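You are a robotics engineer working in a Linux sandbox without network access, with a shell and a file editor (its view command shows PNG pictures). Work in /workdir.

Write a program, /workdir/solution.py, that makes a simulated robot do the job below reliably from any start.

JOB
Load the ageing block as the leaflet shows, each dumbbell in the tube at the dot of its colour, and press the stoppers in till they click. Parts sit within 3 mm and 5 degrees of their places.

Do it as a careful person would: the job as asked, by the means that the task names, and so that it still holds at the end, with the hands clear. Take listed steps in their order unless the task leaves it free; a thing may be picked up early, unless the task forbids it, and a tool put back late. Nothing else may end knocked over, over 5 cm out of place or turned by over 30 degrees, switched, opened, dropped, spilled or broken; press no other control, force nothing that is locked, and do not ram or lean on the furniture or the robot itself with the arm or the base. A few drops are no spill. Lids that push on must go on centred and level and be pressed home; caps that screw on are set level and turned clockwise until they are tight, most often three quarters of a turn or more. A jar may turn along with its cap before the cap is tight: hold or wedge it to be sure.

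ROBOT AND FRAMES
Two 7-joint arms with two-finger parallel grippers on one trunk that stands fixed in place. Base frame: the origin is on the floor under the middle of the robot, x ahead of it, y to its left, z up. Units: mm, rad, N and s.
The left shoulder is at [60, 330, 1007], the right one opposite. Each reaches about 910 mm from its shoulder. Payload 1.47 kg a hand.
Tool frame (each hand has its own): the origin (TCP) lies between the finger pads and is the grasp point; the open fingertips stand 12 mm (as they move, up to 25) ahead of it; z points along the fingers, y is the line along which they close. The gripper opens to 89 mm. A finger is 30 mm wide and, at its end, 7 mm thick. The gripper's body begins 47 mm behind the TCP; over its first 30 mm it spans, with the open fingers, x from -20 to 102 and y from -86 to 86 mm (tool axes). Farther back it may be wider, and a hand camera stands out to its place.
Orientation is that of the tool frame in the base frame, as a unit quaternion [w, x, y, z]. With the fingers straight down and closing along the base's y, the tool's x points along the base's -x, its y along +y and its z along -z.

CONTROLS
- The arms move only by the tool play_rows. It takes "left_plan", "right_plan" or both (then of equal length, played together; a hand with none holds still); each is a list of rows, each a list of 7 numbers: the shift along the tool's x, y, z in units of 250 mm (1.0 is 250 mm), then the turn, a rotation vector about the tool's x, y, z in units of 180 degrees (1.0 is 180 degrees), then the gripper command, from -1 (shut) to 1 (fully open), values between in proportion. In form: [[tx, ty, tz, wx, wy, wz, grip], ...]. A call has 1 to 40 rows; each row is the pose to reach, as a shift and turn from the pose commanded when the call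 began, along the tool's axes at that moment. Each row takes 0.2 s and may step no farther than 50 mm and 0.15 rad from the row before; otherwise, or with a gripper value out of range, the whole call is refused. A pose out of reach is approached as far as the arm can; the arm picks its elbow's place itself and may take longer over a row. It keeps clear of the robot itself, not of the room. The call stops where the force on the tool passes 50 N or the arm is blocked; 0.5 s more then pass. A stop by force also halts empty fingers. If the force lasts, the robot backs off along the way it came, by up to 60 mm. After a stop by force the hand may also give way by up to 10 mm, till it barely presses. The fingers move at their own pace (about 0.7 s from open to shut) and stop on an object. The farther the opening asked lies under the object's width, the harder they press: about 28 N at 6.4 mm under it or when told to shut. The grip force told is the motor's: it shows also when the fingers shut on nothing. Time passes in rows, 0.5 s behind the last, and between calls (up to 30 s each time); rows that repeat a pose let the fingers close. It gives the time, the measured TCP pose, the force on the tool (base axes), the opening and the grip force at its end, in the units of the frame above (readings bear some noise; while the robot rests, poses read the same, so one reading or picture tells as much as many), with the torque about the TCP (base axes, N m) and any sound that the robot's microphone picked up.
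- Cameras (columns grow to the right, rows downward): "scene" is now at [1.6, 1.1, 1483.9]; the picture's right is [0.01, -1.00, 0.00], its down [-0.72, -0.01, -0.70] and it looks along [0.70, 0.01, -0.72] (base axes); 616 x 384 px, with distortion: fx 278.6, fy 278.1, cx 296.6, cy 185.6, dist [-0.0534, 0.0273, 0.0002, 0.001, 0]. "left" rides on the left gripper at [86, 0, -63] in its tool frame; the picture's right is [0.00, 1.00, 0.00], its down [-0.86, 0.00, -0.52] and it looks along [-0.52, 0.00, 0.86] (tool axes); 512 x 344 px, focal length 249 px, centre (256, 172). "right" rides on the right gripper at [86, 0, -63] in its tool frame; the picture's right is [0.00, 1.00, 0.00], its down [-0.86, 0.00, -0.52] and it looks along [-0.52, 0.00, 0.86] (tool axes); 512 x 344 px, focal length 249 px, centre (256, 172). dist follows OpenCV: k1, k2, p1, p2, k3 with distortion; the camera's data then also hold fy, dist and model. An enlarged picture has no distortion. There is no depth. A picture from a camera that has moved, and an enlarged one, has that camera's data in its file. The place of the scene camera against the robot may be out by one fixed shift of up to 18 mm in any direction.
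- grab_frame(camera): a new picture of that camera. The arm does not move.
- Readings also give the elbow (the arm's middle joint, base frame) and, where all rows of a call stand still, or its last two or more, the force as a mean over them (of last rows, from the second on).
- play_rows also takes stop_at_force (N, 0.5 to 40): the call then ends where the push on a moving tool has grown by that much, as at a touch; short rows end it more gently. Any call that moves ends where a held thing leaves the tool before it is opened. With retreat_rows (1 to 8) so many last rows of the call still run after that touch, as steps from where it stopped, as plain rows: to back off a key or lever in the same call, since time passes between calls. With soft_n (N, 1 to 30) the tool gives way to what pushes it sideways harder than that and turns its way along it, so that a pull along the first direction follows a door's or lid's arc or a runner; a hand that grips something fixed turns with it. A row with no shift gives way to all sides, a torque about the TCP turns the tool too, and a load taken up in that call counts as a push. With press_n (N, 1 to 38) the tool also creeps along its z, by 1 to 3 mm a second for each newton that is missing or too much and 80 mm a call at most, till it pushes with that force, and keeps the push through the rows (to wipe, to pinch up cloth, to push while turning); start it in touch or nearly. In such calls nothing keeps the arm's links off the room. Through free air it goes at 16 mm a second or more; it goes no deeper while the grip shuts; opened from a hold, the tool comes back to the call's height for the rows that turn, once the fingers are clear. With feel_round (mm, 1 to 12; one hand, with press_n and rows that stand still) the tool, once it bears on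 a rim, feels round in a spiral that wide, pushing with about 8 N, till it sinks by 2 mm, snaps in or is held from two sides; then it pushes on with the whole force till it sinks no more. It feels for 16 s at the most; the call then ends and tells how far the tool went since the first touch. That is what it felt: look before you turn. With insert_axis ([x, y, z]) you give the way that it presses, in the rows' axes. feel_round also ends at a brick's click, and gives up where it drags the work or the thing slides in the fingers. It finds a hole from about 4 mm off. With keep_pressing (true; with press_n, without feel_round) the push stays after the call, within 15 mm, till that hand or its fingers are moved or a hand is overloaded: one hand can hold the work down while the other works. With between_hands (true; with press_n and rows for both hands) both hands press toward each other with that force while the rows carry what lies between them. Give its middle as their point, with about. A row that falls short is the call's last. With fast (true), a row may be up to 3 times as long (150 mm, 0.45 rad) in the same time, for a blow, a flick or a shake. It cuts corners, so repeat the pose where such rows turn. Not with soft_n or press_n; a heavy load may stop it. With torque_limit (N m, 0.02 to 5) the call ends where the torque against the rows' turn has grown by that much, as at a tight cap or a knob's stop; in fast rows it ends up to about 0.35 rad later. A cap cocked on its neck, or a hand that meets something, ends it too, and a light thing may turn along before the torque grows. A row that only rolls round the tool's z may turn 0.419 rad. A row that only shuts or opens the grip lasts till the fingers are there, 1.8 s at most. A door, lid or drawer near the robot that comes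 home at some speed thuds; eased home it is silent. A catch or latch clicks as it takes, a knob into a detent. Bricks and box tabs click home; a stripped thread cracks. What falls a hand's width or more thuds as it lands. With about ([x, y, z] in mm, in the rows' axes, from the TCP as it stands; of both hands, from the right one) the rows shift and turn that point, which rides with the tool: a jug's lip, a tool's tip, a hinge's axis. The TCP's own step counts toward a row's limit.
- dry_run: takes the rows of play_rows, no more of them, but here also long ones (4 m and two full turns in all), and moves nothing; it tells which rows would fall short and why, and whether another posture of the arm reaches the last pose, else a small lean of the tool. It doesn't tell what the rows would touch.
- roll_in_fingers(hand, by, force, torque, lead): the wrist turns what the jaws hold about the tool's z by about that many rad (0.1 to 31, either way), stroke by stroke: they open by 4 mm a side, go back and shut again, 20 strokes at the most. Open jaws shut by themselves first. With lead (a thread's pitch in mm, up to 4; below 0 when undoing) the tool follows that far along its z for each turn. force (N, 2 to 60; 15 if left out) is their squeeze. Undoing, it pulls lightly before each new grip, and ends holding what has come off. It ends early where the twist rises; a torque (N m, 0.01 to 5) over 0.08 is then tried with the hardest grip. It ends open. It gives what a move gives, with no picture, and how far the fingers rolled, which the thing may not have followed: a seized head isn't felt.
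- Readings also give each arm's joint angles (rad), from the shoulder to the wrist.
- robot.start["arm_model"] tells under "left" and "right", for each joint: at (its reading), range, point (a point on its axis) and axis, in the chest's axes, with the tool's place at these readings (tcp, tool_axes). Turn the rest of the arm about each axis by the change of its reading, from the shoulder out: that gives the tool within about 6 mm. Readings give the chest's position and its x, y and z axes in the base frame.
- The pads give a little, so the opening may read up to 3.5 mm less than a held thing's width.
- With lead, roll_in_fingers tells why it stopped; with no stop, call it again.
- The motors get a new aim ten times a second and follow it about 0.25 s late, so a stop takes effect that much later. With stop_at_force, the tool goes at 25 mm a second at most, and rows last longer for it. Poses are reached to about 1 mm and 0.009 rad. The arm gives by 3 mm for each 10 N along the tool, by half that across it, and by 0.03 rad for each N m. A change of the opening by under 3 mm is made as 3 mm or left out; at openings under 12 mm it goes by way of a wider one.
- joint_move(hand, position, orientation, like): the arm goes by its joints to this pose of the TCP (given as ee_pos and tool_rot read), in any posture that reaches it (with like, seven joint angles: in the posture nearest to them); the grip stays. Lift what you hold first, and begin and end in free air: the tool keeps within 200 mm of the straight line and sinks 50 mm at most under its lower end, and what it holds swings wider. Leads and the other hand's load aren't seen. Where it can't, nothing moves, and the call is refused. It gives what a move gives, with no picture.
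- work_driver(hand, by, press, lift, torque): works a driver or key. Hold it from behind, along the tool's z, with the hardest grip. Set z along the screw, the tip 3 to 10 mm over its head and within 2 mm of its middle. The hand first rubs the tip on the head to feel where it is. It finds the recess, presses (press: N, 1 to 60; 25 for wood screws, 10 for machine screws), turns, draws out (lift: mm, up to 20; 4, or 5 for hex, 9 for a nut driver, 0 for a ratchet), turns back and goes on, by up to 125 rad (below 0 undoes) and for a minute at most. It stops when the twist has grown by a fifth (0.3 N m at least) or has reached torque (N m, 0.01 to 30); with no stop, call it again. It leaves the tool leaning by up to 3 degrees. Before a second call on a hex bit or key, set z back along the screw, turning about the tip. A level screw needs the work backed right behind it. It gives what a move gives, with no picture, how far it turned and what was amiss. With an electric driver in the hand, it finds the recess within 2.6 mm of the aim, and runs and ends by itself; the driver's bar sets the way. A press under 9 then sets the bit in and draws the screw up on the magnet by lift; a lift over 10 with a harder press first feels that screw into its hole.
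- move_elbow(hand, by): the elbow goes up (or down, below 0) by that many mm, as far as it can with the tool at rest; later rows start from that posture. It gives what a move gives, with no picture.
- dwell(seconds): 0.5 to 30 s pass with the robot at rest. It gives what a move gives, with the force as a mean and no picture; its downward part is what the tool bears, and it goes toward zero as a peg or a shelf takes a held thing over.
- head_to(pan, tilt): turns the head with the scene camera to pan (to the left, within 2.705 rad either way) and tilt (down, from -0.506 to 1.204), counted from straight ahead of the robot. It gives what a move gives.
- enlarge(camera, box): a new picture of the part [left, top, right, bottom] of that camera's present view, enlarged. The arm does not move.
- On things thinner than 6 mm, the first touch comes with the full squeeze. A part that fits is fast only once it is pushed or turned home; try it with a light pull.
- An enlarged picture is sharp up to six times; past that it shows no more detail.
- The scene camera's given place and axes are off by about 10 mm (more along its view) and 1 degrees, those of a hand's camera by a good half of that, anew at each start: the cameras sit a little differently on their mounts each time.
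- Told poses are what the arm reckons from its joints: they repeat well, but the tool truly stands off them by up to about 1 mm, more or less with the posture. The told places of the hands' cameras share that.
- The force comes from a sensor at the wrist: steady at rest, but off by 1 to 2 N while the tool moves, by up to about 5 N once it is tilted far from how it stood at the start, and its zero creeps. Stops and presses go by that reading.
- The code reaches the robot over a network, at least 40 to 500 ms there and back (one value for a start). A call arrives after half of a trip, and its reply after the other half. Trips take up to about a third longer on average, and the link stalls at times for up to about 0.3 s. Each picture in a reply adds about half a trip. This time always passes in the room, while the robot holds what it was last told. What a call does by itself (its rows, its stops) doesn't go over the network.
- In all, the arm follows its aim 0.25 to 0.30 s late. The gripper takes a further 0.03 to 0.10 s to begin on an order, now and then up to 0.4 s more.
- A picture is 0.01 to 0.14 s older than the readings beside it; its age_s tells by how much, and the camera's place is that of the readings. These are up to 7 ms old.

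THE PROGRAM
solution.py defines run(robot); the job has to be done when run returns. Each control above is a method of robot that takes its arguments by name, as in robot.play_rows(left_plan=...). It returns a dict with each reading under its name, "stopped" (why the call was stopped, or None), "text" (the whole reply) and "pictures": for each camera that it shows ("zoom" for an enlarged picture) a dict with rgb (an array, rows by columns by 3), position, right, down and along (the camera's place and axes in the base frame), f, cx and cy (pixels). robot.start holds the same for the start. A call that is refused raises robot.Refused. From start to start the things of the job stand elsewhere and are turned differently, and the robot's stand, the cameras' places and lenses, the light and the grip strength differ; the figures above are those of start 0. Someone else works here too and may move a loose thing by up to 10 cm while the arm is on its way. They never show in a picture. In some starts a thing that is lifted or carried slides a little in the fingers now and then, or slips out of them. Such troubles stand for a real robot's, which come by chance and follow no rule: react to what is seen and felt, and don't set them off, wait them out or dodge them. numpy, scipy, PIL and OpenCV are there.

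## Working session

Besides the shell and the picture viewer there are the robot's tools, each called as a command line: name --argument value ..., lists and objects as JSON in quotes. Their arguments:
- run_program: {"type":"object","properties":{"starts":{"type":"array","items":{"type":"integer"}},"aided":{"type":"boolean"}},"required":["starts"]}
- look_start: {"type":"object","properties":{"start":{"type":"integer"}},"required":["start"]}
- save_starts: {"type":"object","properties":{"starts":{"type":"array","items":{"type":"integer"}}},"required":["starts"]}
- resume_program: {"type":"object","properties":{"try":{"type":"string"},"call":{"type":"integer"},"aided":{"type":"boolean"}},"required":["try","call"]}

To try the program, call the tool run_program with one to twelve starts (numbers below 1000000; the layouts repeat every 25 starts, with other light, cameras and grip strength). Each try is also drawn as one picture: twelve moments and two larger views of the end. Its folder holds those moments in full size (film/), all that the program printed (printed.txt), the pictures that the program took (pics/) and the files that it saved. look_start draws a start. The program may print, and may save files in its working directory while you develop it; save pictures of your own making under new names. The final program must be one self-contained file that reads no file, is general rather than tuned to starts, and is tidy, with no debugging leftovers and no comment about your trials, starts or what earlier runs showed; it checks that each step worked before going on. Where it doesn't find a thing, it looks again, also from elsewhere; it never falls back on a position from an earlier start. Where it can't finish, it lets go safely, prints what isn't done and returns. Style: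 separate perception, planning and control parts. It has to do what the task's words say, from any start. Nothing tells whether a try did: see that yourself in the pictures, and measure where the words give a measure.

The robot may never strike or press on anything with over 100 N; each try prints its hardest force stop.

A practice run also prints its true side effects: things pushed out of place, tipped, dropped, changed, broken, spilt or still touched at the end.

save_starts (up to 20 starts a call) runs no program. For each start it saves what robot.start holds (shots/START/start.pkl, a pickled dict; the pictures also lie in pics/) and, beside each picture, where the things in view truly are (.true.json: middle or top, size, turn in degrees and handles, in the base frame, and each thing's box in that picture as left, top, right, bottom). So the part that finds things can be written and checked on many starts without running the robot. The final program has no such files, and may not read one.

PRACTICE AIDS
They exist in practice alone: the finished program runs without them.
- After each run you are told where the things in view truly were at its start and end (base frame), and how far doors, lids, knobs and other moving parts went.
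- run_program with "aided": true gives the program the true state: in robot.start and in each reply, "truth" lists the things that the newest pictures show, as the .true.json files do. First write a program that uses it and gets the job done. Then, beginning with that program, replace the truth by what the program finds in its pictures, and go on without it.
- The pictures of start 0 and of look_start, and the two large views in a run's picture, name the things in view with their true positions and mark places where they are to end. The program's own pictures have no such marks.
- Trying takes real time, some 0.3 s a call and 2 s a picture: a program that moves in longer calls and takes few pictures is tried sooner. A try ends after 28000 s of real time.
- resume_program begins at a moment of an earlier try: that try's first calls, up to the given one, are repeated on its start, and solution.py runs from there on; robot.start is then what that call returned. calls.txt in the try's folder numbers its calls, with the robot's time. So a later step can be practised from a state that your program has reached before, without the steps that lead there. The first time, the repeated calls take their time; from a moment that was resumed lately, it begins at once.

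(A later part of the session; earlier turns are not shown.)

```bash
cd /workdir; cat > dev/base1.py <<'E'
_log=[]
def print(*a): _log.append(" ".join(map(str,a))); open("log.txt","w").write("\n".join(_log))
import pickle
import numpy as np
from scipy.spatial.transform import Rotation as Rot
np.set_printoptions(precision=1,suppress=True,linewidth=200)
UP=np.array([0,0,1.])
def quat(R):
    q=Rot.from_matrix(R).as_quat(); return [q[3],q[0],q[1],q[2]]
def mat(q): return Rot.from_quat([q[1],q[2],q[3],q[0]]).as_matrix()
def tool_rot(yaw,tilt):
    yaw,tilt=np.radians(yaw),np.radians(tilt)
    h=np.array([np.cos(yaw),np.sin(yaw),0]);ez=np.array([0,0,1.])
    z=np.sin(tilt)*h-np.cos(tilt)*ez; x=np.cos(tilt)*h+np.sin(tilt)*ez
    return np.column_stack([x,np.cross(z,x),z])
SN=[]
class Arm:
    def __init__(s,robot,side):
        s.r=robot;s.side=side;s.last=robot.start;s.w=s.last[side+'_opening'];s.P=s.p;s.Q=s.R
    @property
    def p(s): return np.array(s.last[s.side+'_ee_pos'],float)
    @property
    def R(s): return mat(s.last[s.side+'_tool_rot'])
    def go(s,p=None,R=None,w=None,step=30,hold=1,tag='',**kw):
        R=s.Q if R is None else R
        p=s.P if p is None else np.array(p,float)
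        if w is not None: s.w=w
        d=s.Q.T@(p-s.P); wv=Rot.from_matrix(s.Q.T@R).as_rotvec()
        n=int(max(1,np.ceil(np.linalg.norm(d)/step),np.ceil(np.linalg.norm(wv)/0.14)))
        rows=[[*(d*k/n/250),*(wv*k/n/np.pi),min(1,s.w/44.4-1)] for k in list(range(1,n+1))+[n]*hold]
        s.last=L=s.r.play_rows(**{s.side+'_plan':[[float(v) for v in r] for r in rows]},**kw)
        s.P,s.Q=p,R
        extra=[l for l in L['text'].split('\n') if not l.startswith(('left_','right_','chest','head','clock','left joints','right joints'))]
        print(tag,s.side[0],p,'err',s.p-p,Rot.from_matrix(s.R@R.T).as_rotvec()*1e3,'F',L[s.side+'_contact_force'],L[s.side+'_torque'],'w',L[s.side+'_opening'],L[s.side+'_finger_force'],L['stopped'] or '',extra or '',[k for k in L if 'sound' in k] or '')
        if L['stopped'] or 'press_n' in kw: s.P=s.p
        return L
    def jm(s,p,R,like=[0,-0.3,0,1.3,0,1.0,0]):
        s.last=s.r.joint_move(hand=s.side,position=[float(v) for v in p],orientation=[float(v) for v in quat(R)],like=like);s.P=np.array(p,float);s.Q=R
    def snap(s,tag,X=None,size=80,cam=None):
        p=s.p;R=s.R
        if X is None: r=s.r.grab_frame(camera=s.side);pic=r['pictures'][s.side]
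        else:
            C=R@np.array([[0,1,0],[-.8563,0,-.5165],[-.5165,0,.8563]]).T; c=(np.array(X)-p-R@[86,0,-63.5])@C
            u=c[:2]/c[2]*248.7+[256,172];h=max(size/2/c[2]*248.7,29);u=np.clip(u,[h*1.488,h],[512-h*1.488,344-h])
            r=s.r.enlarge(camera=s.side,box=[float(v) for v in (u[0]-h*1.488,u[1]-h,u[0]+h*1.488,u[1]+h)]);pic=r['pictures']['zoom']
        SN.append(dict(tag=tag,side=s.side,pic=pic,last={k:v for k,v in s.last.items() if k!='pictures'},truth=r.get('truth')));pickle.dump(SN,open('data.pkl','wb'))
        if X is not None: print('   snap',tag,[(t['name'][-8:],t['centre'],t['yaw'],t['tilt']) for t in r.get('truth',[]) if np.hypot(*(np.array(t['centre'])-X)[:2])<22 and 'board' not in t['name']])
        return r
E
cat dev/base1.py > solution.py; cat >> solution.py <<'E'
def run(robot):
    L=Arm(robot,'left');Rr=Arm(robot,'right')
    L.jm([430,380,1170],tool_rot(0,31));Rr.jm([430,-380,1170],tool_rot(0,31))
    T=robot.start['truth']
    get=lambda n:[np.array(t['centre']) for t in T if t['name']==n]
    B=get('ageing block')[0];yaw=[t['yaw'] for t in T if t['name']=='ageing block'][0]
    Rb=Rot.from_rotvec([0,0,np.radians(yaw)]).as_matrix()
    H=[B+Rb@[x,8,25] for x in (-98,-48,2,52,103.5)]
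    def at(X,R,gz=12): return np.array(X)-R[:,2]*gz
    def pick(a,X,R,w,gz=12,lift=110,tag=''):
        a.go(at(X,R,gz)+UP*140,R,w); a.go(at(X,R,gz)+UP*60); a.snap(tag+' before',X)
        a.go(at(X,R,gz),step=15,stop_at_force=8); a.go(w=0,hold=4,tag='grip')
        a.go(a.P+UP*20,step=8);a.go(a.P+UP*(lift-20)); a.snap(tag+' held',X+UP*(lift-10))
    # tube
    for k in (2,1):
        X=get('ageing tube')[k+1]+UP*38
        pick(L,X,tool_rot(7,25),42,tag='tube')
        R=tool_rot(yaw,25); L.go(at(H[k]+UP*150,R),R); L.go(at(H[k]+UP*96,R)); L.snap('tube over',H[k]+UP*30,100)
        for z in (88,80,60): L.go(at(H[k]+UP*z,R),step=4,stop_at_force=6)
        L.go(at(H[k]+UP*30,R),step=4,stop_at_force=6);print('tube bottom',L.p+R[:,2]*12-UP*88)
        L.go(w=38,hold=3);L.go(L.P+UP*70);L.snap('tube in',H[k]+UP*50)
    for k,(tilt,hd,w) in zip((2,1),((10,-83,20),(25,7,26))):
        X=get('small dumbbell')[k]+UP*32
        pick(L,X,tool_rot(hd,tilt),w,gz=20,tag='db',lift=120)
        R=tool_rot(yaw+(0 if k==2 else 90),tilt); L.go(at(H[k]+UP*170,R,20),R); L.snap('db over',H[k]+UP*90,100)
        L.go(at(H[k]+UP*(80),R,20),step=8,stop_at_force=4)
        L.go(at(H[k]+UP*(55),R,20),step=2,stop_at_force=3);print('touch',L.p+R[:,2]*20)
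        L.go(L.P+UP*2);L.snap('db low',H[k]+UP*50)
        L.go(w=20,hold=3);L.go(L.P+UP*50);L.snap('db in',H[k]+UP*20)
    L.go(L.P+UP*50);L.go([430,380,1170],tool_rot(0,31))
    a=Rr
    for k in (2,1):
        X=get('stopper')[k-1]+UP*7
        pick(a,X,tool_rot(-2,31),46,gz=16,tag='stopper',lift=150)
        R=tool_rot(62 if k==1 else -10,31); a.go(at(H[k]+UP*130,R,16),R); a.snap('stopper over',H[k]+UP*90,100)
        a.go(at(H[k]+UP*85,R,16),step=10,stop_at_force=6)
        for z in range(80,50,-2):
            r=a.go(at(H[k]+UP*z,R,16),step=2,tag='press')
            if r['right_contact_force'][2]>32 or r['stopped']: break
        a.go(a.p+UP*0);a.go(w=40,hold=3);a.go(a.P+UP*70);a.snap('stopper in',H[k]+UP*60)
    X=get('vent pipe')[0]+UP*22;k=2
    pick(a,X,tool_rot(-2,31),22,gz=14,tag='vent',lift=150)
    R=tool_rot(40,31); a.go(at(H[k]+UP*170,R,14),R); a.snap('vent over',H[k]+UP*110,100)
    a.go(at(H[k]+UP*122,R,14),step=10,stop_at_force=6)
    for z in range(118,80,-3):
        r=a.go(at(H[k]+UP*z,R,14),step=3,tag='press')
        if r['right_contact_force'][2]>15 or r['stopped']: break
    a.go(a.p);a.go(w=20,hold=3);a.go(a.P+UP*60);a.snap('vent in',H[k]+UP*90)
    X=get('dial thermometer')[0]+UP*31;k=4
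    pick(a,X,tool_rot(-2,31),48,gz=14,tag='thermo',lift=150)
    R=tool_rot(20,31); a.go(at(H[k]+UP*170,R,14),R);a.go(at(H[k]+UP*80,R,14),R); a.snap('thermo over',H[k]+UP*40,100)
    a.go(at(H[k]+UP*10,R,14),step=3,stop_at_force=5)
    if a.p[2]>935: a.go(hold=4,press_n=6,feel_round=4,insert_axis=[float(v) for v in R.T@-UP])
    a.go(a.p);a.go(w=46,hold=3);a.go(a.P+UP*100);a.snap('thermo in',H[k]+UP*30)
    a.go(a.P+UP*50);a.go([430,-380,1170],tool_rot(0,31))
    L.go([400,100,1100],tool_rot(0,60));L.go([480,-20,930],tool_rot(20,90));L.snap('side');L.go([400,100,1100],tool_rot(0,60))
E
```

```text
(no output)
```

run_program --starts '[2]' --aided true

```text
start 2: the program ran to its end; ended at 260 s after 183 calls; force stops 0; side effects: none; picture: runs/009_start2/film.png
truly, at the start (base frame, mm): ageing block middle [600.0, 51.0, 855.0], turned -28.0 degrees; ageing tube middle [659.0, 415.0, 888.0], turned -83.0 degrees; small dumbbell middle [593.0, 299.0, 875.0], turned -83.0 degrees; vent pipe middle [702.0, -122.0, 873.0], turned -92.0 degrees; ageing tube middle [665.0, 362.0, 888.0], turned -83.0 degrees; small dumbbell middle [581.0, 406.0, 875.0], turned -83.0 degrees; vent pipe middle [701.0, -166.0, 873.0], turned -92.0 degrees; ageing tube middle [671.0, 308.0, 888.0], turned -83.0 degrees; small dumbbell middle [599.0, 245.0, 875.0], turned -83.0 degrees; vent pipe middle [700.0, -210.0, 873.0], turned -92.0 degrees; ageing tube middle [678.0, 254.0, 888.0], turned -83.0 degrees; small dumbbell middle [587.0, 353.0, 875.0], turned -83.0 degrees; vent pipe middle [698.0, -254.0, 873.0], turned -92.0 degrees; dial thermometer middle [697.0, -299.0, 875.0], turned -92.0 degrees; stopper middle [626.0, -128.0, 851.0], turned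 -92.0 degrees; stopper middle [624.0, -182.0, 851.0], turned -92.0 degrees
truly, at the end (base frame, mm): ageing block middle [600.0, 51.0, 855.0], turned -28.0 degrees; ageing tube middle [659.0, 415.0, 888.0], turned -83.0 degrees; small dumbbell middle [593.0, 299.0, 875.0], turned -83.0 degrees; vent pipe middle [605.0, 57.0, 957.0], turned -51.0 degrees; ageing tube middle [665.0, 362.0, 888.0], turned -83.0 degrees; small dumbbell middle [559.0, 76.0, 879.0], turned -28.0 degrees; vent pipe middle [702.0, -166.0, 873.0], turned -92.0 degrees; ageing tube middle [561.0, 80.0, 888.0], turned -118.0 degrees; small dumbbell middle [608.0, 60.0, 879.0], turned -27.0 degrees; vent pipe middle [700.0, -210.0, 873.0], turned -92.0 degrees; ageing tube middle [604.0, 57.0, 888.0], turned -118.0 degrees; small dumbbell middle [587.0, 353.0, 875.0], turned -83.0 degrees; vent pipe middle [698.0, -254.0, 873.0], turned -92.0 degrees; dial thermometer middle [695.0, 9.0, 875.0], turned -70.0 degrees; stopper middle [561.0, 80.0, 940.0], turned -31.0 degrees; stopper middle [604.0, 57.0, 940.0], turned -100.0 degrees
```

```bash
cd /workdir; d=$(ls -d runs/* | tail -1); cat $d/log.txt | sed 's/  */ /g' | cut -c1-330
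```

```text
 l [ 673. 253.4 1076.9] err [ 0.3 -0.2 -0.6] [ 4. 2.5 -2.4] F [0.8, 0.3, 0.0] [-0.03, 0.07, -0.05] w 41.6 0.1 
 l [673. 253.4 996.9] err [-0.2 -0.1 -0.2] [ 4. 2.5 -2.4] F [0.8, 0.0, -0.1] [-0.01, 0.07, -0.03] w 41.6 0.0 
 snap tube before [('ing tube', [678.0, 254.0, 888.0], -83.0, 0)]
 l [673. 253.4 936.9] err [ 0. 0.1 -0.6] [ 3.6 2.5 -0.4] F [0.8, 0.2, -0.1] [-0.02, 0.07, -0.04] w 41.6 0.1 
grip l [673. 253.4 936.9] err [ 0. 0.1 -0.4] [ 3.6 2.5 -0.4] F [0.9, 0.0, 0.3] [-0.01, 0.08, -0.02] w 30.0 27.9 
 l [673. 253.4 956.9] err [-0.1 -0.2 0.2] [ 4. 2.5 -2.4] F [0.7, 0.2, -0.5] [-0.02, 0.07, -0.04] w 30.0 27.9 
 l [ 673. 253.4 1046.9] err [-0.4 0.1 0.5] [ 3.6 2.5 -0.4] F [0.7, 0.3, -0.7] [-0.04, 0.05, -0.05] w 30.0 27.9 
 snap tube held [('ing tube', [677.0, 254.0, 999.0], -83.0, 0)]
 l [ 601. 59.5 1040.9] err [-0. -0. 0.2] [-0.9 0.1 -1.9] F [0.7, 0.5, -0.7] [-0.05, 0.05, -0.11] w 30.0 28.0 
 l [601. 59.5 986.9] err [-0.1 0.6 0. ] [-0.9 0.1 -1.9] F [0.8, 0.0, -0.7] [0.01, 0.06, -0.09] w 30.0 27.9 
 snap tube over [('ng block', [600.0, 51.0, 855.0], -28.0, 0), ('ing tube', [605.0, 58.0, 938.0], -119.0, 0)]
 l [601. 59.5 978.9] err [ 0.1 0.6 -0.3] [-0.9 0.1 -1.9] F [0.7, 0.1, -0.8] [-0.01, 0.04, -0.09] w 30.0 28.1 
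 l [601. 59.5 970.9] err [-0. -0.1 -0.8] [-0.9 0.1 -1.9] F [0.8, 0.3, -0.6] [-0.02, 0.06, -0.1] w 30.0 27.8 
 l [601. 59.5 950.9] err [-0.5 -0.1 -0.4] [-0.9 0.1 -1.9] F [0.5, 0.2, -0.9] [-0.02, 0.02, -0.09] w 30.0 28.0 
 l [601. 59.5 920.9] err [-0. -0.4 15.7] [-1.4 -1.8 -1.8] F [0.8, 0.2, 0.0] [-0.01, 0.03, -0.1] w 30.0 27.9 stopped in row 7 (left hand): the force on the tool changed by as much as was asked; the commanded pose now lies on the row's line, as far along as the tool got ["stopped in row 7 (left hand): the force on the tool changed
tube bottom [605.5 56.7 837.7]
 l [601. 59.1 936.6] err [0. 0. 0.] [-1.4 -1.8 -1.8] F [0.8, 0.3, -0.1] [-0.03, 0.06, -0.11] w 38.0 0.0 
 l [ 601. 59.1 1006.6] err [ 0. 0.9 -0.2] [-1.4 -1.8 -1.8] F [0.7, 0.1, -0.3] [0.0, 0.03, -0.1] w 38.0 0.1 
 snap tube in [('ng block', [600.0, 51.0, 855.0], -28.0, 0), ('ing tube', [605.0, 57.0, 888.0], -119.0, 0)]
 l [ 666. 307.4 1076.9] err [ 0.4 0.6 -0.2] [-0.6 -0.2 0.7] F [0.6, 0.0, 0.0] [0.0, 0.03, -0.03] w 42.0 0.0 
 l [666. 307.4 996.9] err [-0.1 0.5 0.1] [-2.1 -0.3 -1.6] F [0.7, 0.1, 0.1] [-0.01, 0.06, -0.03] w 42.0 0.1 
 snap tube before [('ing tube', [671.0, 308.0, 888.0], -83.0, 0)]
 l [666. 307.4 936.9] err [ 0. 0.3 -0.3] [-2.1 -0.3 -1.6] F [0.6, 0.3, 0.0] [-0.04, 0.05, -0.05] w 42.0 0.1 
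grip l [666. 307.4 936.9] err [ 0. 0.3 -0.1] [-2.1 -0.3 -1.6] F [0.6, 0.4, 0.1] [-0.04, 0.04, -0.06] w 30.0 27.9 
 l [666. 307.4 956.9] err [-0.4 0.6 -0.8] [-2.1 -0.3 -1.6] F [0.8, 0.0, -0.8] [0.0, 0.05, -0.03] w 30.0 28.2 
 l [ 666. 307.4 1046.9] err [ 0.1 0.8 -0.1] [-0.6 -0.2 0.7] F [0.5, 0.3, -0.5] [-0.02, 0.03, -0.04] w 30.0 27.9 
 snap tube held [('ing tube', [671.0, 309.0, 999.0], -83.0, 0)]
 l [ 556.9 83. 1040.9] err [-0.5 0.6 -0.4] [-0.9 0.1 -1.9] F [0.7, 0.1, -0.7] [0.0, 0.05, -0.09] w 30.0 27.6 
 l [556.9 83. 986.9] err [ 0.4 0.8 -0.2] [-1.3 0.2 -0.1] F [0.5, 0.3, -0.7] [-0.02, 0.02, -0.1] w 30.0 28.0 
 snap tube over [('ing tube', [562.0, 81.0, 938.0], -119.0, 0)]
 l [556.9 83. 978.9] err [0. 0.9 0.1] [-0.4 2. -2.1] F [0.6, 0.0, -0.7] [0.0, 0.04, -0.09] w 30.0 27.8 
 l [556.9 83. 970.9] err [ 0.2 0.9 -0.1] [ 1.5 1.5 -1.6] F [0.5, 0.1, -0.6] [0.0, 0.03, -0.09] w 30.0 27.6 
 l [556.9 83. 950.9] err [-0.2 0.6 -0.2] [-0.9 0.1 -1.9] F [0.6, -0.1, -0.5] [-0.01, 0.08, -0.1] w 30.0 27.9 
 l [556.9 83. 920.9] err [ 0.4 0.1 15.7] [-0.9 0.1 -1.9] F [0.7, -0.2, -0.1] [-0.01, 0.04, -0.09] w 30.0 28.0 stopped in row 6 (left hand): the force on the tool changed by as much as was asked; the commanded pose now lies on the row's line, as far along as the tool got ["stopped in row 6 (left hand): the force on the tool chang
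tube bottom [561.8 80.7 837.7]
 l [557.3 83.1 936.6] err [0. 0.1 0. ] [-0.9 0.1 -1.9] F [0.5, 0.2, -0.3] [-0.02, 0.01, -0.09] w 38.0 0.0 
 l [ 557.3 83.1 1006.6] err [-0.5 0.9 -0.3] [-0.9 0.1 -1.9] F [0.6, 0.2, -0.1] [-0.01, 0.04, -0.1] w 38.0 0.1 
 snap tube in [('ing tube', [562.0, 81.0, 888.0], -119.0, 0)]
 l [ 598.6 248.4 1066.7] err [0.3 0.2 0. ] [ 1.3 2.2 -0.2] F [-0.1, 0.2, -0.2] [-0.02, -0.01, -0.03] w 19.9 0.1 
 l [598.6 248.4 986.7] err [-0.7 0.3 -0.5] [1.3 2.5 2.6] F [0.2, -0.2, 0.0] [0.03, 0.02, -0.03] w 19.9 0.1 
 snap db before [('dumbbell', [599.0, 245.0, 875.0], -83.0, 0)]
 l [598.6 248.4 926.7] err [-0.1 0.6 -0.2] [1.3 2.5 2.6] F [0.1, 0.1, 0.2] [0.01, 0.01, -0.03] w 19.9 0.0 
grip l [598.6 248.4 926.7] err [-0.1 0.6 -0.1] [1.3 2.5 2.6] F [0.1, 0.0, 0.1] [0.02, 0.01, -0.03] w 2.9 24.9 
 l [598.6 248.4 946.7] err [-0.6 0.8 -0.1] [1.3 2.5 2.6] F [0.1, -0.1, 0.0] [0.02, 0.02, -0.04] w 2.9 24.9 
 l [ 598.6 248.4 1046.7] err [ 0. -0.1 0.2] [1.3 2.5 2.6] F [0.3, 0.3, -0.3] [-0.04, 0.04, -0.04] w 2.9 24.6 
 snap db held [('dumbbell', [599.0, 245.0, 996.0], -83.0, 0)]
 l [ 602.5 58.8 1069.7] err [-0.6 -0.4 -0.5] [ 0.1 -1. -2.2] F [0.2, -0.3, 0.1] [0.06, 0.02, -0.02] w 2.9 24.6 
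 snap db over [('ng block', [600.0, 51.0, 855.0], -28.0, 0), ('dumbbell', [606.0, 57.0, 1019.0], -28.0, 0), ('ing tube', [605.0, 57.0, 888.0], -119.0, 0)]
 l [602.5 58.8 979.7] err [0.2 0.1 0.3] [ 2. -1.5 -2. ] F [0.3, 0.0, -0.3] [0.0, 0.02, -0.03] w 2.9 24.6 
 l [602.5 58.8 954.7] err [ 0.3 -0.2 10.2] [ 2. -1.5 -2. ] F [-0.1, 0.0, 0.4] [0.0, 0.0, -0.03] w 2.9 24.5 stopped in row 11 (left hand): the force on the tool changed by as much as was asked; the commanded pose now lies on the row's line, as far along as the tool got ["stopped in row 11 (left hand): the force on the tool change
touch [605.9 57. 945.2]
 l [602.8 58.6 966.9] err [ 0. -0.1 0. ] [ 2. -1.5 -2. ] F [0.1, 0.0, -0.6] [0.0, -0.01, -0.03] w 2.9 25.2 
 snap db low [('ng block', [600.0, 51.0, 855.0], -28.0, 0), ('dumbbell', [606.0, 57.0, 916.0], -28.0, 0), ('ing tube', [605.0, 57.0, 888.0], -119.0, 0)]
 l [602.8 58.6 966.9] err [ 0. -0.1 -0.1] [ 2. -1.5 -2. ] F [0.1, 0.0, -0.2] [0.01, 0.0, -0.03] w 19.9 0.0 
 l [ 602.8 58.6 1016.9] err [-0.8 0.4 -0.2] [ 2. -1.5 -2. ] F [0.3, 0.3, -0.3] [-0.03, 0.03, -0.04] w 19.9 0.1 
 snap db in [('ng block', [600.0, 51.0, 855.0], -28.0, 0), ('dumbbell', [608.0, 61.0, 879.0], -28.0, 6), ('ing tube', [605.0, 57.0, 888.0], -119.0, 0)]
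 l [ 572.6 405. 1065.1] err [-0.5 1. -0.7] [-0.3 2.2 -1.3] F [0.7, 0.3, 0.1] [-0.03, 0.07, -0.05] w 26.0 0.1 
 l [572.6 405. 985.1] err [-0.7 0.6 -0.4] [-0.3 2.2 -1.3] F [0.6, 0.1, 0.0] [0.0, 0.05, -0.03] w 26.0 0.1 
 snap db before [('dumbbell', [581.0, 406.0, 875.0], -83.0, 0)]
 l [572.6 405. 925.1] err [-0.4 0.3 -0.2] [-0.3 2.2 -1.3] F [0.6, 0.0, 0.0] [0.01, 0.05, -0.03] w 26.0 0.1 
grip l [572.6 405. 925.1] err [-0.4 0.3 -0.2] [-0.3 2.2 -1.3] F [0.6, -0.2, -0.1] [0.03, 0.04, -0.02] w 12.3 27.7 
 l [572.6 405. 945.1] err [-0.5 -0.2 -0. ] [-0.2 0.3 -1.3] F [0.6, 0.2, -0.1] [-0.02, 0.04, -0.04] w 12.3 27.8 
 l [ 572.6 405. 1045.1] err [-0.6 0.4 0.3] [-0.2 0.3 -1.3] F [0.6, 0.3, -0.2] [-0.03, 0.03, -0.05] w 12.3 27.6 
 snap db held [('dumbbell', [581.0, 406.0, 996.0], -83.0, 0)]
 l [ 557.4 73.1 1068.1] err [-0.9 -0.3 -0.2] [-1.8 0.2 1.7] F [0.2, 0.0, 0.2] [-0.03, 0.02, 0.04] w 12.3 27.8 
 snap db over [('dumbbell', [561.0, 80.0, 1019.0], -28.0, 0), ('ing tube', [562.0, 81.0, 888.0], -119.0, 0)]
 l [557.4 73.1 978.1] err [-0.5 0.4 -0.3] [ 1.1 -0.8 2.9] F [0.2, 0.0, 0.3] [-0.03, 0.02, 0.05] w 12.3 28.1 
 l [557.4 73.1 953.1] err [-0.1 0.2 14. ] [ 1.1 -0.8 2.9] F [0.2, 0.1, 0.6] [-0.02, 0.03, 0.05] w 12.3 27.8 stopped in row 8 (left hand): the force on the tool changed by as much as was asked; the commanded pose now lies on the row's line, as far along as the tool got ["stopped in row 8 (left hand): the force on the tool changed
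touch [561.3 80.8 949. ]
 l [557.3 73.3 969.1] err [-0.3 0.1 0. ] [-1.8 0.2 1.7] F [0.2, 0.1, -0.1] [-0.03, 0.01, 0.05] w 12.3 27.8 
 snap db low [('dumbbell', [561.0, 81.0, 920.0], -28.0, 0), ('ing tube', [562.0, 81.0, 888.0], -119.0, 0)]
 l [557.3 73.3 969.1] err [-0.3 0.1 0. ] [-1.8 0.2 1.7] F [0.3, -0.1, 0.1] [-0.01, 0.02, 0.05] w 19.6 0.0 
 l [ 557.3 73.3 1019.1] err [-0.4 0.7 -0.1] [-1.8 0.2 1.7] F [0.2, 0.0, 0.1] [-0.01, 0.01, 0.05] w 19.6 0.0 
 snap db in [('dumbbell', [562.0, 81.0, 879.0], -29.0, 0), ('ing tube', [562.0, 81.0, 888.0], -119.0, 0)]
 l [ 557.3 73.3 1069.1] err [-0.3 0.6 -0.4] [-1.8 0.2 1.7] F [0.3, 0.0, 0.0] [-0.01, 0.02, 0.05] w 19.6 0.0 
 l [ 430. 380. 1170.] err [-0.2 0.8 -0.3] [-1.9 0.7 -0.5] F [1.1, 0.3, -0.2] [-0.03, 0.06, -0.07] w 19.6 0.2 
 r [ 615.8 -181.7 1011.7] err [0.7 0.3 0.7] [1.4 0.6 0. ] F [0.5, -0.1, -0.6] [-0.01, 0.01, 0.02] w 46.0 0.0 
 r [ 615.8 -181.7 931.7] err [ 0. -0.2 0.8] [3.3 0.6 0.6] F [0.7, -0.1, -0.5] [-0.01, 0.03, 0.01] w 46.0 0.1 
 snap stopper before [('stopper', [624.0, -182.0, 851.0], -92.0, 0)]
 r [ 615.8 -181.7 871.7] err [0.3 0.5 0.6] [3.3 0.6 0.6] F [0.7, -0.3, -0.6] [0.01, 0.03, 0.03] w 46.0 0.0 
grip r [ 615.8 -181.7 871.7] err [0.3 0.3 0.7] [3.3 0.6 0.6] F [0.5, 0.0, -0.4] [0.0, 0.03, 0.02] w 29.6 28.2 
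 r [ 615.8 -181.7 891.7] err [0.3 0.3 0.8] [ 3.3 -1.9 0.5] F [0.7, 0.0, -0.8] [-0.02, 0.03, 0.01] w 29.6 27.5 
 r [ 615.8 -181.7 1021.7] err [ 0.6 -0.5 1.1] [ 3.3 -1.9 0.5] F [0.7, 0.0, -0.8] [-0.02, 0.03, 0.01] w 29.6 27.8 
 snap stopper held [('stopper', [625.0, -182.0, 1002.0], -92.0, 0)]
 r [ 597.4 58.6 1023.7] err [ 0.2 -0.1 0.5] [0.6 0.4 0.1] F [0.7, 0.0, -0.8] [-0.03, 0.02, 0.0] w 29.6 27.7 
 snap stopper over [('ng block', [600.0, 51.0, 855.0], -28.0, 0), ('dumbbell', [608.0, 61.0, 879.0], -28.0, 6), ('ing tube', [605.0, 57.0, 888.0], -119.0, 0), ('stopper', [606.0, 57.0, 1003.0], -100.0, 0)]
 r [597.4 58.6 978.7] err [ 0.4 -0.3 1.1] [0.6 0.4 0.1] F [0.6, -0.2, -0.8] [0.0, 0.02, 0.02] w 33.6 27.9 
press r [597.4 58.6 973.7] err [ 0.3 -0.5 1. ] [0.6 0.4 0.1] F [0.7, -0.1, -0.8] [-0.02, 0.03, 0.01] w 34.0 27.3 
press r [597.4 58.6 971.7] err [ 0.5 -0.2 1. ] [0.6 0.4 0.1] F [0.8, 0.0, -0.8] [-0.02, 0.05, 0.0] w 34.0 28.4 
press r [597.4 58.6 969.7] err [ 0.6 -0.1 0.9] [0.6 0.4 0.1] F [0.8, 0.0, -0.7] [-0.02, 0.05, 0.0] w 34.0 28.1 
press r [597.4 58.6 967.7] err [ 0.3 -0.1 0.8] [0.6 0.4 0.1] F [0.8, 0.0, -0.6] [-0.03, 0.05, 0.0] w 34.0 27.8 
press r [597.4 58.6 965.7] err [ 0.3 -0.1 0.9] [0.6 0.4 0.1] F [0.8, -0.2, -0.6] [0.0, 0.06, 0.01] w 34.0 27.9 
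press r [597.4 58.6 963.7] err [0.4 0.1 0.8] [0.6 0.4 0.1] F [0.7, -0.1, -0.6] [-0.01, 0.05, 0.02] w 34.0 28.0 
press r [597.4 58.6 961.7] err [ 0.3 -0.2 1.4] [0.6 0.4 0.1] F [0.8, 0.0, -0.7] [-0.02, 0.05, 0.0] w 34.0 28.0 
press r [597.4 58.6 959.7] err [ 0.4 -0.2 1.6] [0.6 0.4 0.1] F [0.7, -0.1, -0.3] [0.0, 0.03, 0.01] w 34.0 27.8 
press r [597.4 58.6 957.7] err [0.7 0.1 3.5] [ 0.4 -1.5 0.2] F [0.2, -0.2, 2.5] [-0.03, 0.06, 0.0] w 34.0 27.6 
press r [597.4 58.6 955.7] err [1.2 0.6 5.7] [ 2.1 -4.1 0.6] F [-0.1, -0.5, 4.7] [-0.05, 0.06, 0.0] w 34.0 27.7 
press r [597.4 58.6 953.7] err [1.4 0.8 7.6] [ 2.7 -4.2 -1.3] F [-1.7, -1.5, 7.5] [-0.09, 0.11, -0.01] w 34.0 28.3 
press r [597.4 58.6 951.7] err [1.6 0.6 9.5] [ 4.4 -6.3 -0.8] F [-2.5, -1.5, 9.8] [-0.1, 0.12, -0.01] w 34.0 27.9 
press r [597.4 58.6 949.7] err [ 1.4 0.9 11.4] [ 4.3 -8.2 -0.7] F [-2.2, -2.4, 12.0] [-0.14, 0.09, -0.02] w 34.0 27.4 
press r [597.4 58.6 947.7] err [ 1.5 0.8 13.3] [ 6.3 -12.8 -2.2] F [-2.5, -2.2, 14.4] [-0.12, 0.06, -0.02] w 34.0 28.3 
press r [597.4 58.6 945.7] err [ 1.6 0.8 14.9] [ 9.5 -15. 0.9] F [-3.4, -2.7, 16.9] [-0.12, 0.02, -0.02] w 34.0 27.5 
 r [599. 59.4 960.6] err [ 1.2 -0.1 1.3] [0.6 0.4 0.1] F [0.3, -0.1, -0.1] [-0.04, 0.05, 0.0] w 34.0 28.2 
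 r [599. 59.4 960.6] err [ 1.2 -0.1 1.3] [0.6 0.4 0.1] F [0.7, 0.1, -0.5] [-0.03, 0.04, 0.0] w 40.1 0.0 
 r [ 599. 59.4 1030.6] err [1.1 0. 2. ] [0.6 0.4 0.1] F [0.8, 0.1, -0.6] [-0.04, 0.04, -0.01] w 40.1 0.2 
 snap stopper in [('ng block', [600.0, 51.0, 855.0], -28.0, 0), ('dumbbell', [606.0, 55.0, 880.0], -27.0, 2), ('ing tube', [605.0, 57.0, 888.0], -118.0, 0), ('stopper', [605.0, 57.0, 940.0], -99.0, 0)]
 r [ 617.8 -127.7 1011.7] err [0.3 0.1 1.1] [ 1. -3.7 -6.3] F [0.7, 0.0, -0.4] [-0.02, 0.04, 0.01] w 46.0 0.1 
 r [ 617.8 -127.7 931.7] err [1.3 0.1 0.6] [ 1. -3.7 -6.3] F [0.6, -0.1, -0.4] [-0.01, 0.04, 0.02] w 46.0 0.1 
 snap stopper before [('stopper', [626.0, -127.0, 851.0], -92.0, 0)]
 r [ 617.8 -127.7 871.7] err [0.6 0.3 0.8] [ 1. -3.7 -6.3] F [0.7, 0.1, -0.3] [-0.03, 0.05, 0.0] w 46.0 0.0 
grip r [ 617.8 -127.7 871.7] err [0.5 0.3 1.2] [ 1. -3.7 -6.3] F [0.7, 0.1, -0.1] [-0.03, 0.06, 0.0] w 29.6 25.3 
 r [ 617.8 -127.7 891.7] err [0.7 0.1 1.3] [ 1. -3.7 -6.3] F [0.7, 0.1, -0.6] [-0.03, 0.05, 0.0] w 29.6 25.3 
 r [ 617.8 -127.7 1021.7] err [ 0.6 -0.3 0.8] [ 1. -3.7 -6.3] F [0.8, 0.0, -0.6] [-0.02, 0.06, 0.01] w 29.6 25.1 
 snap stopper held [('stopper', [627.0, -128.0, 1001.0], -92.0, 0)]
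 r [ 557.5 73.3 1023.7] err [1. 0.2 1.5] [ 3. 2.6 -4.2] F [0.6, -0.3, 0.3] [-0.02, 0.1, 0.04] w 29.6 25.7 
 snap stopper over [('dumbbell', [562.0, 81.0, 879.0], -29.0, 0), ('ing tube', [562.0, 81.0, 888.0], -119.0, 0), ('stopper', [562.0, 80.0, 1003.0], -28.0, 0)]
 r [557.5 73.3 978.7] err [ 1.4 -0. 1.6] [ 3.8 -1.5 -6.8] F [0.6, -0.2, 0.5] [-0.04, 0.09, 0.02] w 33.6 27.8 
press r [557.5 73.3 973.7] err [0.9 0.4 1.3] [ 3. 2.6 -4.2] F [0.4, -0.4, 0.5] [-0.03, 0.08, 0.04] w 34.0 28.3 
press r [557.5 73.3 971.7] err [0.9 0.4 1.5] [ 2.3 -0.1 -4.9] F [0.4, -0.3, 0.5] [-0.02, 0.08, 0.03] w 34.0 27.7 
press r [557.5 73.3 969.7] err [1. 0.4 1.2] [ 3. 2.6 -4.2] F [0.4, -0.2, 0.5] [-0.04, 0.08, 0.03] w 34.0 27.7 
press r [557.5 73.3 967.7] err [1.4 0.6 1.1] [ 3. 2.6 -4.2] F [0.5, -0.2, 0.4] [-0.03, 0.08, 0.04] w 34.0 27.6 
press r [557.5 73.3 965.7] err [1.4 0.7 1.1] [ 3. 2.6 -4.2] F [0.5, -0.3, 0.5] [-0.04, 0.09, 0.04] w 34.0 27.6 
press r [557.5 73.3 963.7] err [1.2 0.5 1.8] [ 2.3 -0.1 -4.9] F [0.5, -0.3, 0.5] [-0.02, 0.09, 0.04] w 34.0 28.3 
press r [557.5 73.3 961.7] err [1.3 0.6 1.6] [ 3. 2.6 -4.2] F [0.4, -0.3, 0.4] [-0.03, 0.09, 0.04] w 34.0 27.7 
press r [557.5 73.3 959.7] err [1.2 0.4 2.4] [ 4. 0.9 -4.4] F [0.1, -0.2, 2.0] [0.0, 0.09, 0.03] w 34.0 28.0 
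press r [557.5 73.3 957.7] err [1.4 0.5 4.3] [ 6.9 -0.2 -3.3] F [-0.4, -0.7, 4.8] [0.02, 0.12, 0.05] w 34.0 28.0 
press r [557.5 73.3 955.7] err [1.5 0.5 6.2] [ 6.9 -0.2 -3.3] F [-1.2, -1.1, 6.1] [0.0, 0.14, 0.04] w 34.0 27.8 
press r [557.5 73.3 953.7] err [1.6 0.5 8.2] [ 9.5 -0.9 -3.1] F [-2.0, -1.6, 8.4] [-0.01, 0.18, 0.05] w 34.0 27.9 
press r [557.5 73.3 951.7] err [1.9 0.7 9.9] [ 9.5 -0.9 -3.1] F [-2.9, -2.2, 10.7] [-0.02, 0.21, 0.06] w 34.0 28.0 
press r [557.5 73.3 949.7] err [ 1.9 0.7 11.8] [13. -5.5 -5.6] F [-2.6, -2.2, 12.7] [-0.01, 0.2, 0.06] w 34.0 28.1 
press r [557.5 73.3 947.7] err [ 2. 0.8 13.7] [14.2 -7.7 -4.8] F [-3.4, -2.6, 14.9] [0.0, 0.19, 0.07] w 34.0 28.5 
press r [557.5 73.3 945.7] err [ 2.4 1. 15.6] [ 16.2 -11. -5.4] F [-4.0, -2.7, 17.1] [0.0, 0.16, 0.06] w 34.0 27.7 
 r [559.9 74.3 961.3] err [ 0.8 -0.2 1.5] [ 4. 0.9 -4.4] F [-0.1, -0.4, 1.1] [-0.01, 0.13, 0.04] w 34.0 28.0 
 r [559.9 74.3 961.3] err [ 0.8 -0.1 1.5] [ 4. 0.9 -4.4] F [0.6, -0.2, 0.6] [-0.03, 0.11, 0.04] w 40.1 0.1 
 r [ 559.9 74.3 1031.3] err [ 1. -0.2 2.1] [ 4. 0.9 -4.4] F [0.6, -0.2, 0.6] [-0.04, 0.09, 0.04] w 40.1 0.0 
 snap stopper in [('dumbbell', [559.0, 76.0, 879.0], -28.0, 7), ('ing tube', [561.0, 80.0, 888.0], -118.0, 0), ('stopper', [561.0, 80.0, 940.0], -31.0, 0)]
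 r [ 694.8 -121.7 1047. ] err [ 1.4 -0.4 1.8] [ 5.7 -5.8 -0.8] F [0.8, -0.1, -0.2] [-0.01, 0.07, 0.02] w 22.0 0.0 
 r [ 694.8 -121.7 967. ] err [1. 0.2 0.9] [ 3.3 -1.9 0.5] F [0.8, 0.1, -0.2] [-0.03, 0.08, 0.0] w 22.0 0.0 
 snap vent before [('ent pipe', [702.0, -122.0, 873.0], -92.0, 0)]
 r [ 694.8 -121.7 907. ] err [1.1 0. 1.4] [3.3 0.6 0.6] F [0.7, -0.1, -0.4] [-0.01, 0.05, 0.02] w 22.0 0.0 
grip r [ 694.8 -121.7 907. ] err [1.3 0.1 4.6] [ 3.8 -3.8 -1.4] F [-0.4, -0.2, 3.6] [-0.05, 0.06, 0.0] w 6.8 27.7 
 r [ 694.8 -121.7 927. ] err [1.6 0.4 1.2] [3.3 0.6 0.6] F [0.5, 0.0, -0.7] [-0.04, 0.07, 0.0] w 6.8 27.4 
 r [ 694.8 -121.7 1057. ] err [ 0.9 -0.3 2. ] [ 3.3 -1.9 0.5] F [0.9, 0.1, -0.7] [-0.03, 0.06, 0.01] w 6.8 28.0 
 snap vent held [('ent pipe', [704.0, -122.0, 1021.0], -93.0, 1)]
 r [ 600. 52.5 1062. ] err [1. 0.2 1.8] [ 2.9 -0.5 -4.9] F [0.7, -0.5, 0.1] [0.03, 0.11, 0.06] w 6.8 27.7 
 snap vent over [('ng block', [600.0, 51.0, 855.0], -28.0, 0), ('ent pipe', [607.0, 58.0, 1026.0], -51.0, 1), ('dumbbell', [606.0, 57.0, 879.0], -28.0, 0), ('ing tube', [605.0, 57.0, 888.0], -118.0, 0), ('stopper', [604.0, 58.0, 940.0], -100.0, 0)]
 r [ 600. 52.5 1014. ] err [1.6 0.2 2.3] [ 2. 1.8 -5.3] F [0.6, -0.3, 0.1] [0.01, 0.1, 0.05] w 6.8 27.3 
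press r [ 600. 52.5 1010. ] err [1.6 0.2 1.8] [ 2. 1.8 -5.3] F [0.6, -0.4, 0.2] [0.01, 0.11, 0.06] w 6.8 27.2 
press r [ 600. 52.5 1007. ] err [1.6 0.3 1.6] [ 0.2 1.2 -5.8] F [0.7, -0.3, 0.1] [-0.01, 0.13, 0.06] w 6.8 27.4 
press r [ 600. 52.5 1004. ] err [1.5 0.3 1.2] [ 0.2 1.2 -5.8] F [0.5, -0.1, 0.0] [-0.02, 0.08, 0.04] w 6.8 27.8 
press r [ 600. 52.5 1001. ] err [1.4 0.2 1.3] [ 0.2 1.2 -5.8] F [0.7, -0.3, 0.2] [-0.01, 0.12, 0.06] w 6.8 27.9 
press r [600. 52.5 998. ] err [1.4 0.4 1.2] [ 0.2 1.2 -5.8] F [0.6, -0.3, 0.1] [-0.01, 0.1, 0.05] w 6.8 27.5 
press r [600. 52.5 995. ] err [1.2 0.4 1.1] [ 2. 1.8 -5.3] F [0.4, -0.2, 0.3] [-0.03, 0.1, 0.04] w 6.8 27.5 
press r [600. 52.5 992. ] err [1.4 0.5 2.7] [ 2.9 -0.5 -4.9] F [0.5, -0.3, 1.7] [0.03, 0.1, 0.05] w 6.8 27.2 
press r [600. 52.5 989. ] err [1.6 0.6 5.6] [ 5.3 -1.6 -4.5] F [-0.2, -0.6, 5.5] [0.0, 0.13, 0.05] w 6.8 27.5 
press r [600. 52.5 986. ] err [2. 0.5 8.8] [ 8. -3.3 -3.6] F [-0.9, -1.1, 8.5] [-0.02, 0.18, 0.06] w 6.8 27.9 
press r [600. 52.5 983. ] err [ 2.6 0.7 11.6] [ 9. -4.4 -6.2] F [-2.4, -2.0, 12.0] [-0.06, 0.23, 0.06] w 6.8 27.7 
press r [600. 52.5 980. ] err [ 2.7 0.7 14.5] [12.3 -7.9 -5.4] F [-2.7, -2.2, 14.8] [-0.06, 0.24, 0.06] w 6.8 27.9 
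press r [600. 52.5 977. ] err [ 3.1 1. 17.4] [ 15.6 -11.3 -4.6] F [-3.5, -2.5, 18.0] [-0.05, 0.25, 0.06] w 6.8 27.5 
 r [603.1 53.5 994.4] err [2. 0.6 1.5] [ 2. 1.8 -5.3] F [0.1, -0.7, -0.2] [-0.02, 0.11, 0.05] w 6.8 27.7 
 r [603.1 53.5 994.4] err [1.9 0.8 1.7] [ 2.2 1.3 -4.7] F [0.5, -0.3, 0.1] [0.0, 0.07, 0.04] w 19.9 0.0 
 r [ 603.1 53.5 1054.4] err [1.5 0.2 1.4] [-0.4 3. -5.6] F [0.8, -0.4, 0.1] [0.02, 0.1, 0.07] w 19.9 0.1 
 snap vent in [('ng block', [600.0, 51.0, 855.0], -28.0, 0), ('ent pipe', [605.0, 57.0, 957.0], -51.0, 0), ('dumbbell', [608.0, 60.0, 879.0], -27.0, 6), ('ing tube', [604.0, 57.0, 888.0], -118.0, 0), ('stopper', [604.0, 57.0, 940.0], -100.0, 0)]
 r [ 689.8 -298.7 1058. ] err [1.6 0.2 0.9] [ 2.2 -1.8 4.4] F [0.7, -0.1, -0.3] [-0.01, 0.05, 0.02] w 48.1 0.1 
 r [ 689.8 -298.7 978. ] err [1.6 0.1 1.4] [ 1.4 0.1 -0. ] F [0.8, 0.2, -0.2] [-0.04, 0.08, 0.0] w 48.1 0.0 
 snap thermo before [('rmometer', [697.0, -298.0, 874.0], -92.0, 0)]
 r [ 689.8 -298.7 918. ] err [1.7 0.3 1.4] [ 1.4 0.1 -0. ] F [0.7, 0.1, -0.4] [-0.03, 0.05, 0.0] w 48.1 0.1 
grip r [ 689.8 -298.7 918. ] err [1.8 0.3 1.7] [ 1.4 0.1 -0. ] F [0.7, 0.2, -0.2] [-0.04, 0.06, 0.0] w 35.9 27.8 
 r [ 689.8 -298.7 938. ] err [1.5 0.5 1.5] [ 1.4 0.1 -0. ] F [0.8, 0.0, -0.9] [-0.02, 0.06, 0.0] w 35.9 28.3 
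 r [ 689.8 -298.7 1068. ] err [ 1.6 -0.1 1.4] [ 1.4 0.1 -0. ] F [0.8, -0.1, -0.9] [-0.01, 0.05, 0.02] w 35.9 27.2 
 snap thermo held [('rmometer', [697.0, -298.0, 1024.0], -92.0, 1)]
 r [ 688.4 7. 1062. ] err [1.5 0.4 1.9] [ 3.7 1. -1.7] F [0.8, 0.1, -0.4] [-0.04, 0.09, 0.02] w 35.9 27.6 
 r [688.4 7. 972. ] err [ 2. -0. 1.9] [ 2.3 0.8 -4.1] F [0.7, -0.1, -0.4] [-0.01, 0.08, 0.03] w 35.9 27.8 
 snap thermo over [('rmometer', [695.0, 9.0, 928.0], -70.0, 1)]
 r [688.4 7. 902. ] err [ 2. 0.7 17.8] [ 1.8 0.7 -2.2] F [0.8, -0.2, 0.2] [-0.03, 0.11, 0.04] w 35.9 28.2 stopped in row 22 (right hand): the force on the tool changed by as much as was asked; the commanded pose now lies on the row's line, as far along as the tool got ["stopped in row 22 (right hand): the force on the tool chang
 r [690.4 7.7 919.8] err [0.1 0. 0. ] [ 3.7 1. -1.7] F [0.7, -0.1, 0.1] [-0.01, 0.11, 0.04] w 35.9 28.0 
 r [690.4 7.7 919.8] err [0.1 0. 0.1] [ 3.7 1. -1.7] F [0.8, 0.0, 0.0] [-0.02, 0.09, 0.03] w 46.4 0.0 
 r [ 690.4 7.7 1019.8] err [-0.7 -0.6 -0.6] [ 1.8 0.7 -2.2] F [0.8, 0.0, 0.0] [-0.01, 0.1, 0.03] w 46.4 0.1 
 snap thermo in [('rmometer', [695.0, 9.0, 875.0], -70.0, 2)]
 r [ 690.4 7.7 1069.8] err [-0.1 -0.4 0.2] [ 1.8 0.7 -2.2] F [0.7, -0.2, 0.2] [-0.01, 0.09, 0.03] w 46.4 0.1 
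 r [ 430. -380. 1170.] err [-1.2 0. -1.1] [3.9 0.7 1.1] F [0.9, 0.1, -0.6] [-0.04, 0.06, 0.0] w 46.4 0.0 
 l [ 400. 100. 1100.] err [-0.7 0.1 -0.4] [-0.3 -0. 4.5] F [2.0, 0.6, -0.3] [-0.03, 0.0, -0.14] w 19.6 0.0 
 l [480. -20. 930.] err [-50.2 75.5 106.7] [ -55. 328.4 -212.2] F [2.5, 0.5, -0.2] [-0.01, -0.03, -0.07] w 19.6 0.1 ["left hand out of reach, approached as far as the arm can: row 4 (row 4: the arm would meet the robot's body; short by 28.0 mm and 0.07 rad)"] 
 l [ 400. 100. 1100.] err [ 34.2 93.4 111.5] [ -54.7 321.5 -215.3] F [1.0, 0.3, -0.5] [-0.02, -0.02, -0.15] w 19.6 0.1 
```

```bash
cd /workdir; cat > dev/snaps.py <<'E'
import pickle,sys,cv2,numpy as np
o=pickle.load(open(sys.argv[1]+'/data.pkl','rb'))
cols=int(sys.argv[2]);sc=float(sys.argv[3])
sel=eval(sys.argv[4]) if len(sys.argv)>4 else range(len(o))
ims=[]
for k in sel:
    x=o[k];im=np.ascontiguousarray(x['pic']['rgb'][...,::-1]);im=cv2.resize(im,(int(512*sc),int(344*sc)),interpolation=cv2.INTER_AREA if sc<1 else cv2.INTER_CUBIC)
    cv2.putText(im,f"{k} {x['tag']}",(4,16),0,.55,(0,255,255),1);ims.append(im)
while len(ims)%cols: ims.append(ims[0]*0)
cv2.imwrite('pics/s.png',np.vstack([np.hstack(ims[i:i+cols]) for i in range(0,len(ims),cols)]))
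E
python3 dev/snaps.py runs/009_start2 5 .72 "[0,1,2,3,8,9,10,11,12,14,15,16,17,18,19,20,21,23,24,26,27,28,29,30,31,32,33,25,6,7]"
```

```text
(no output)
```

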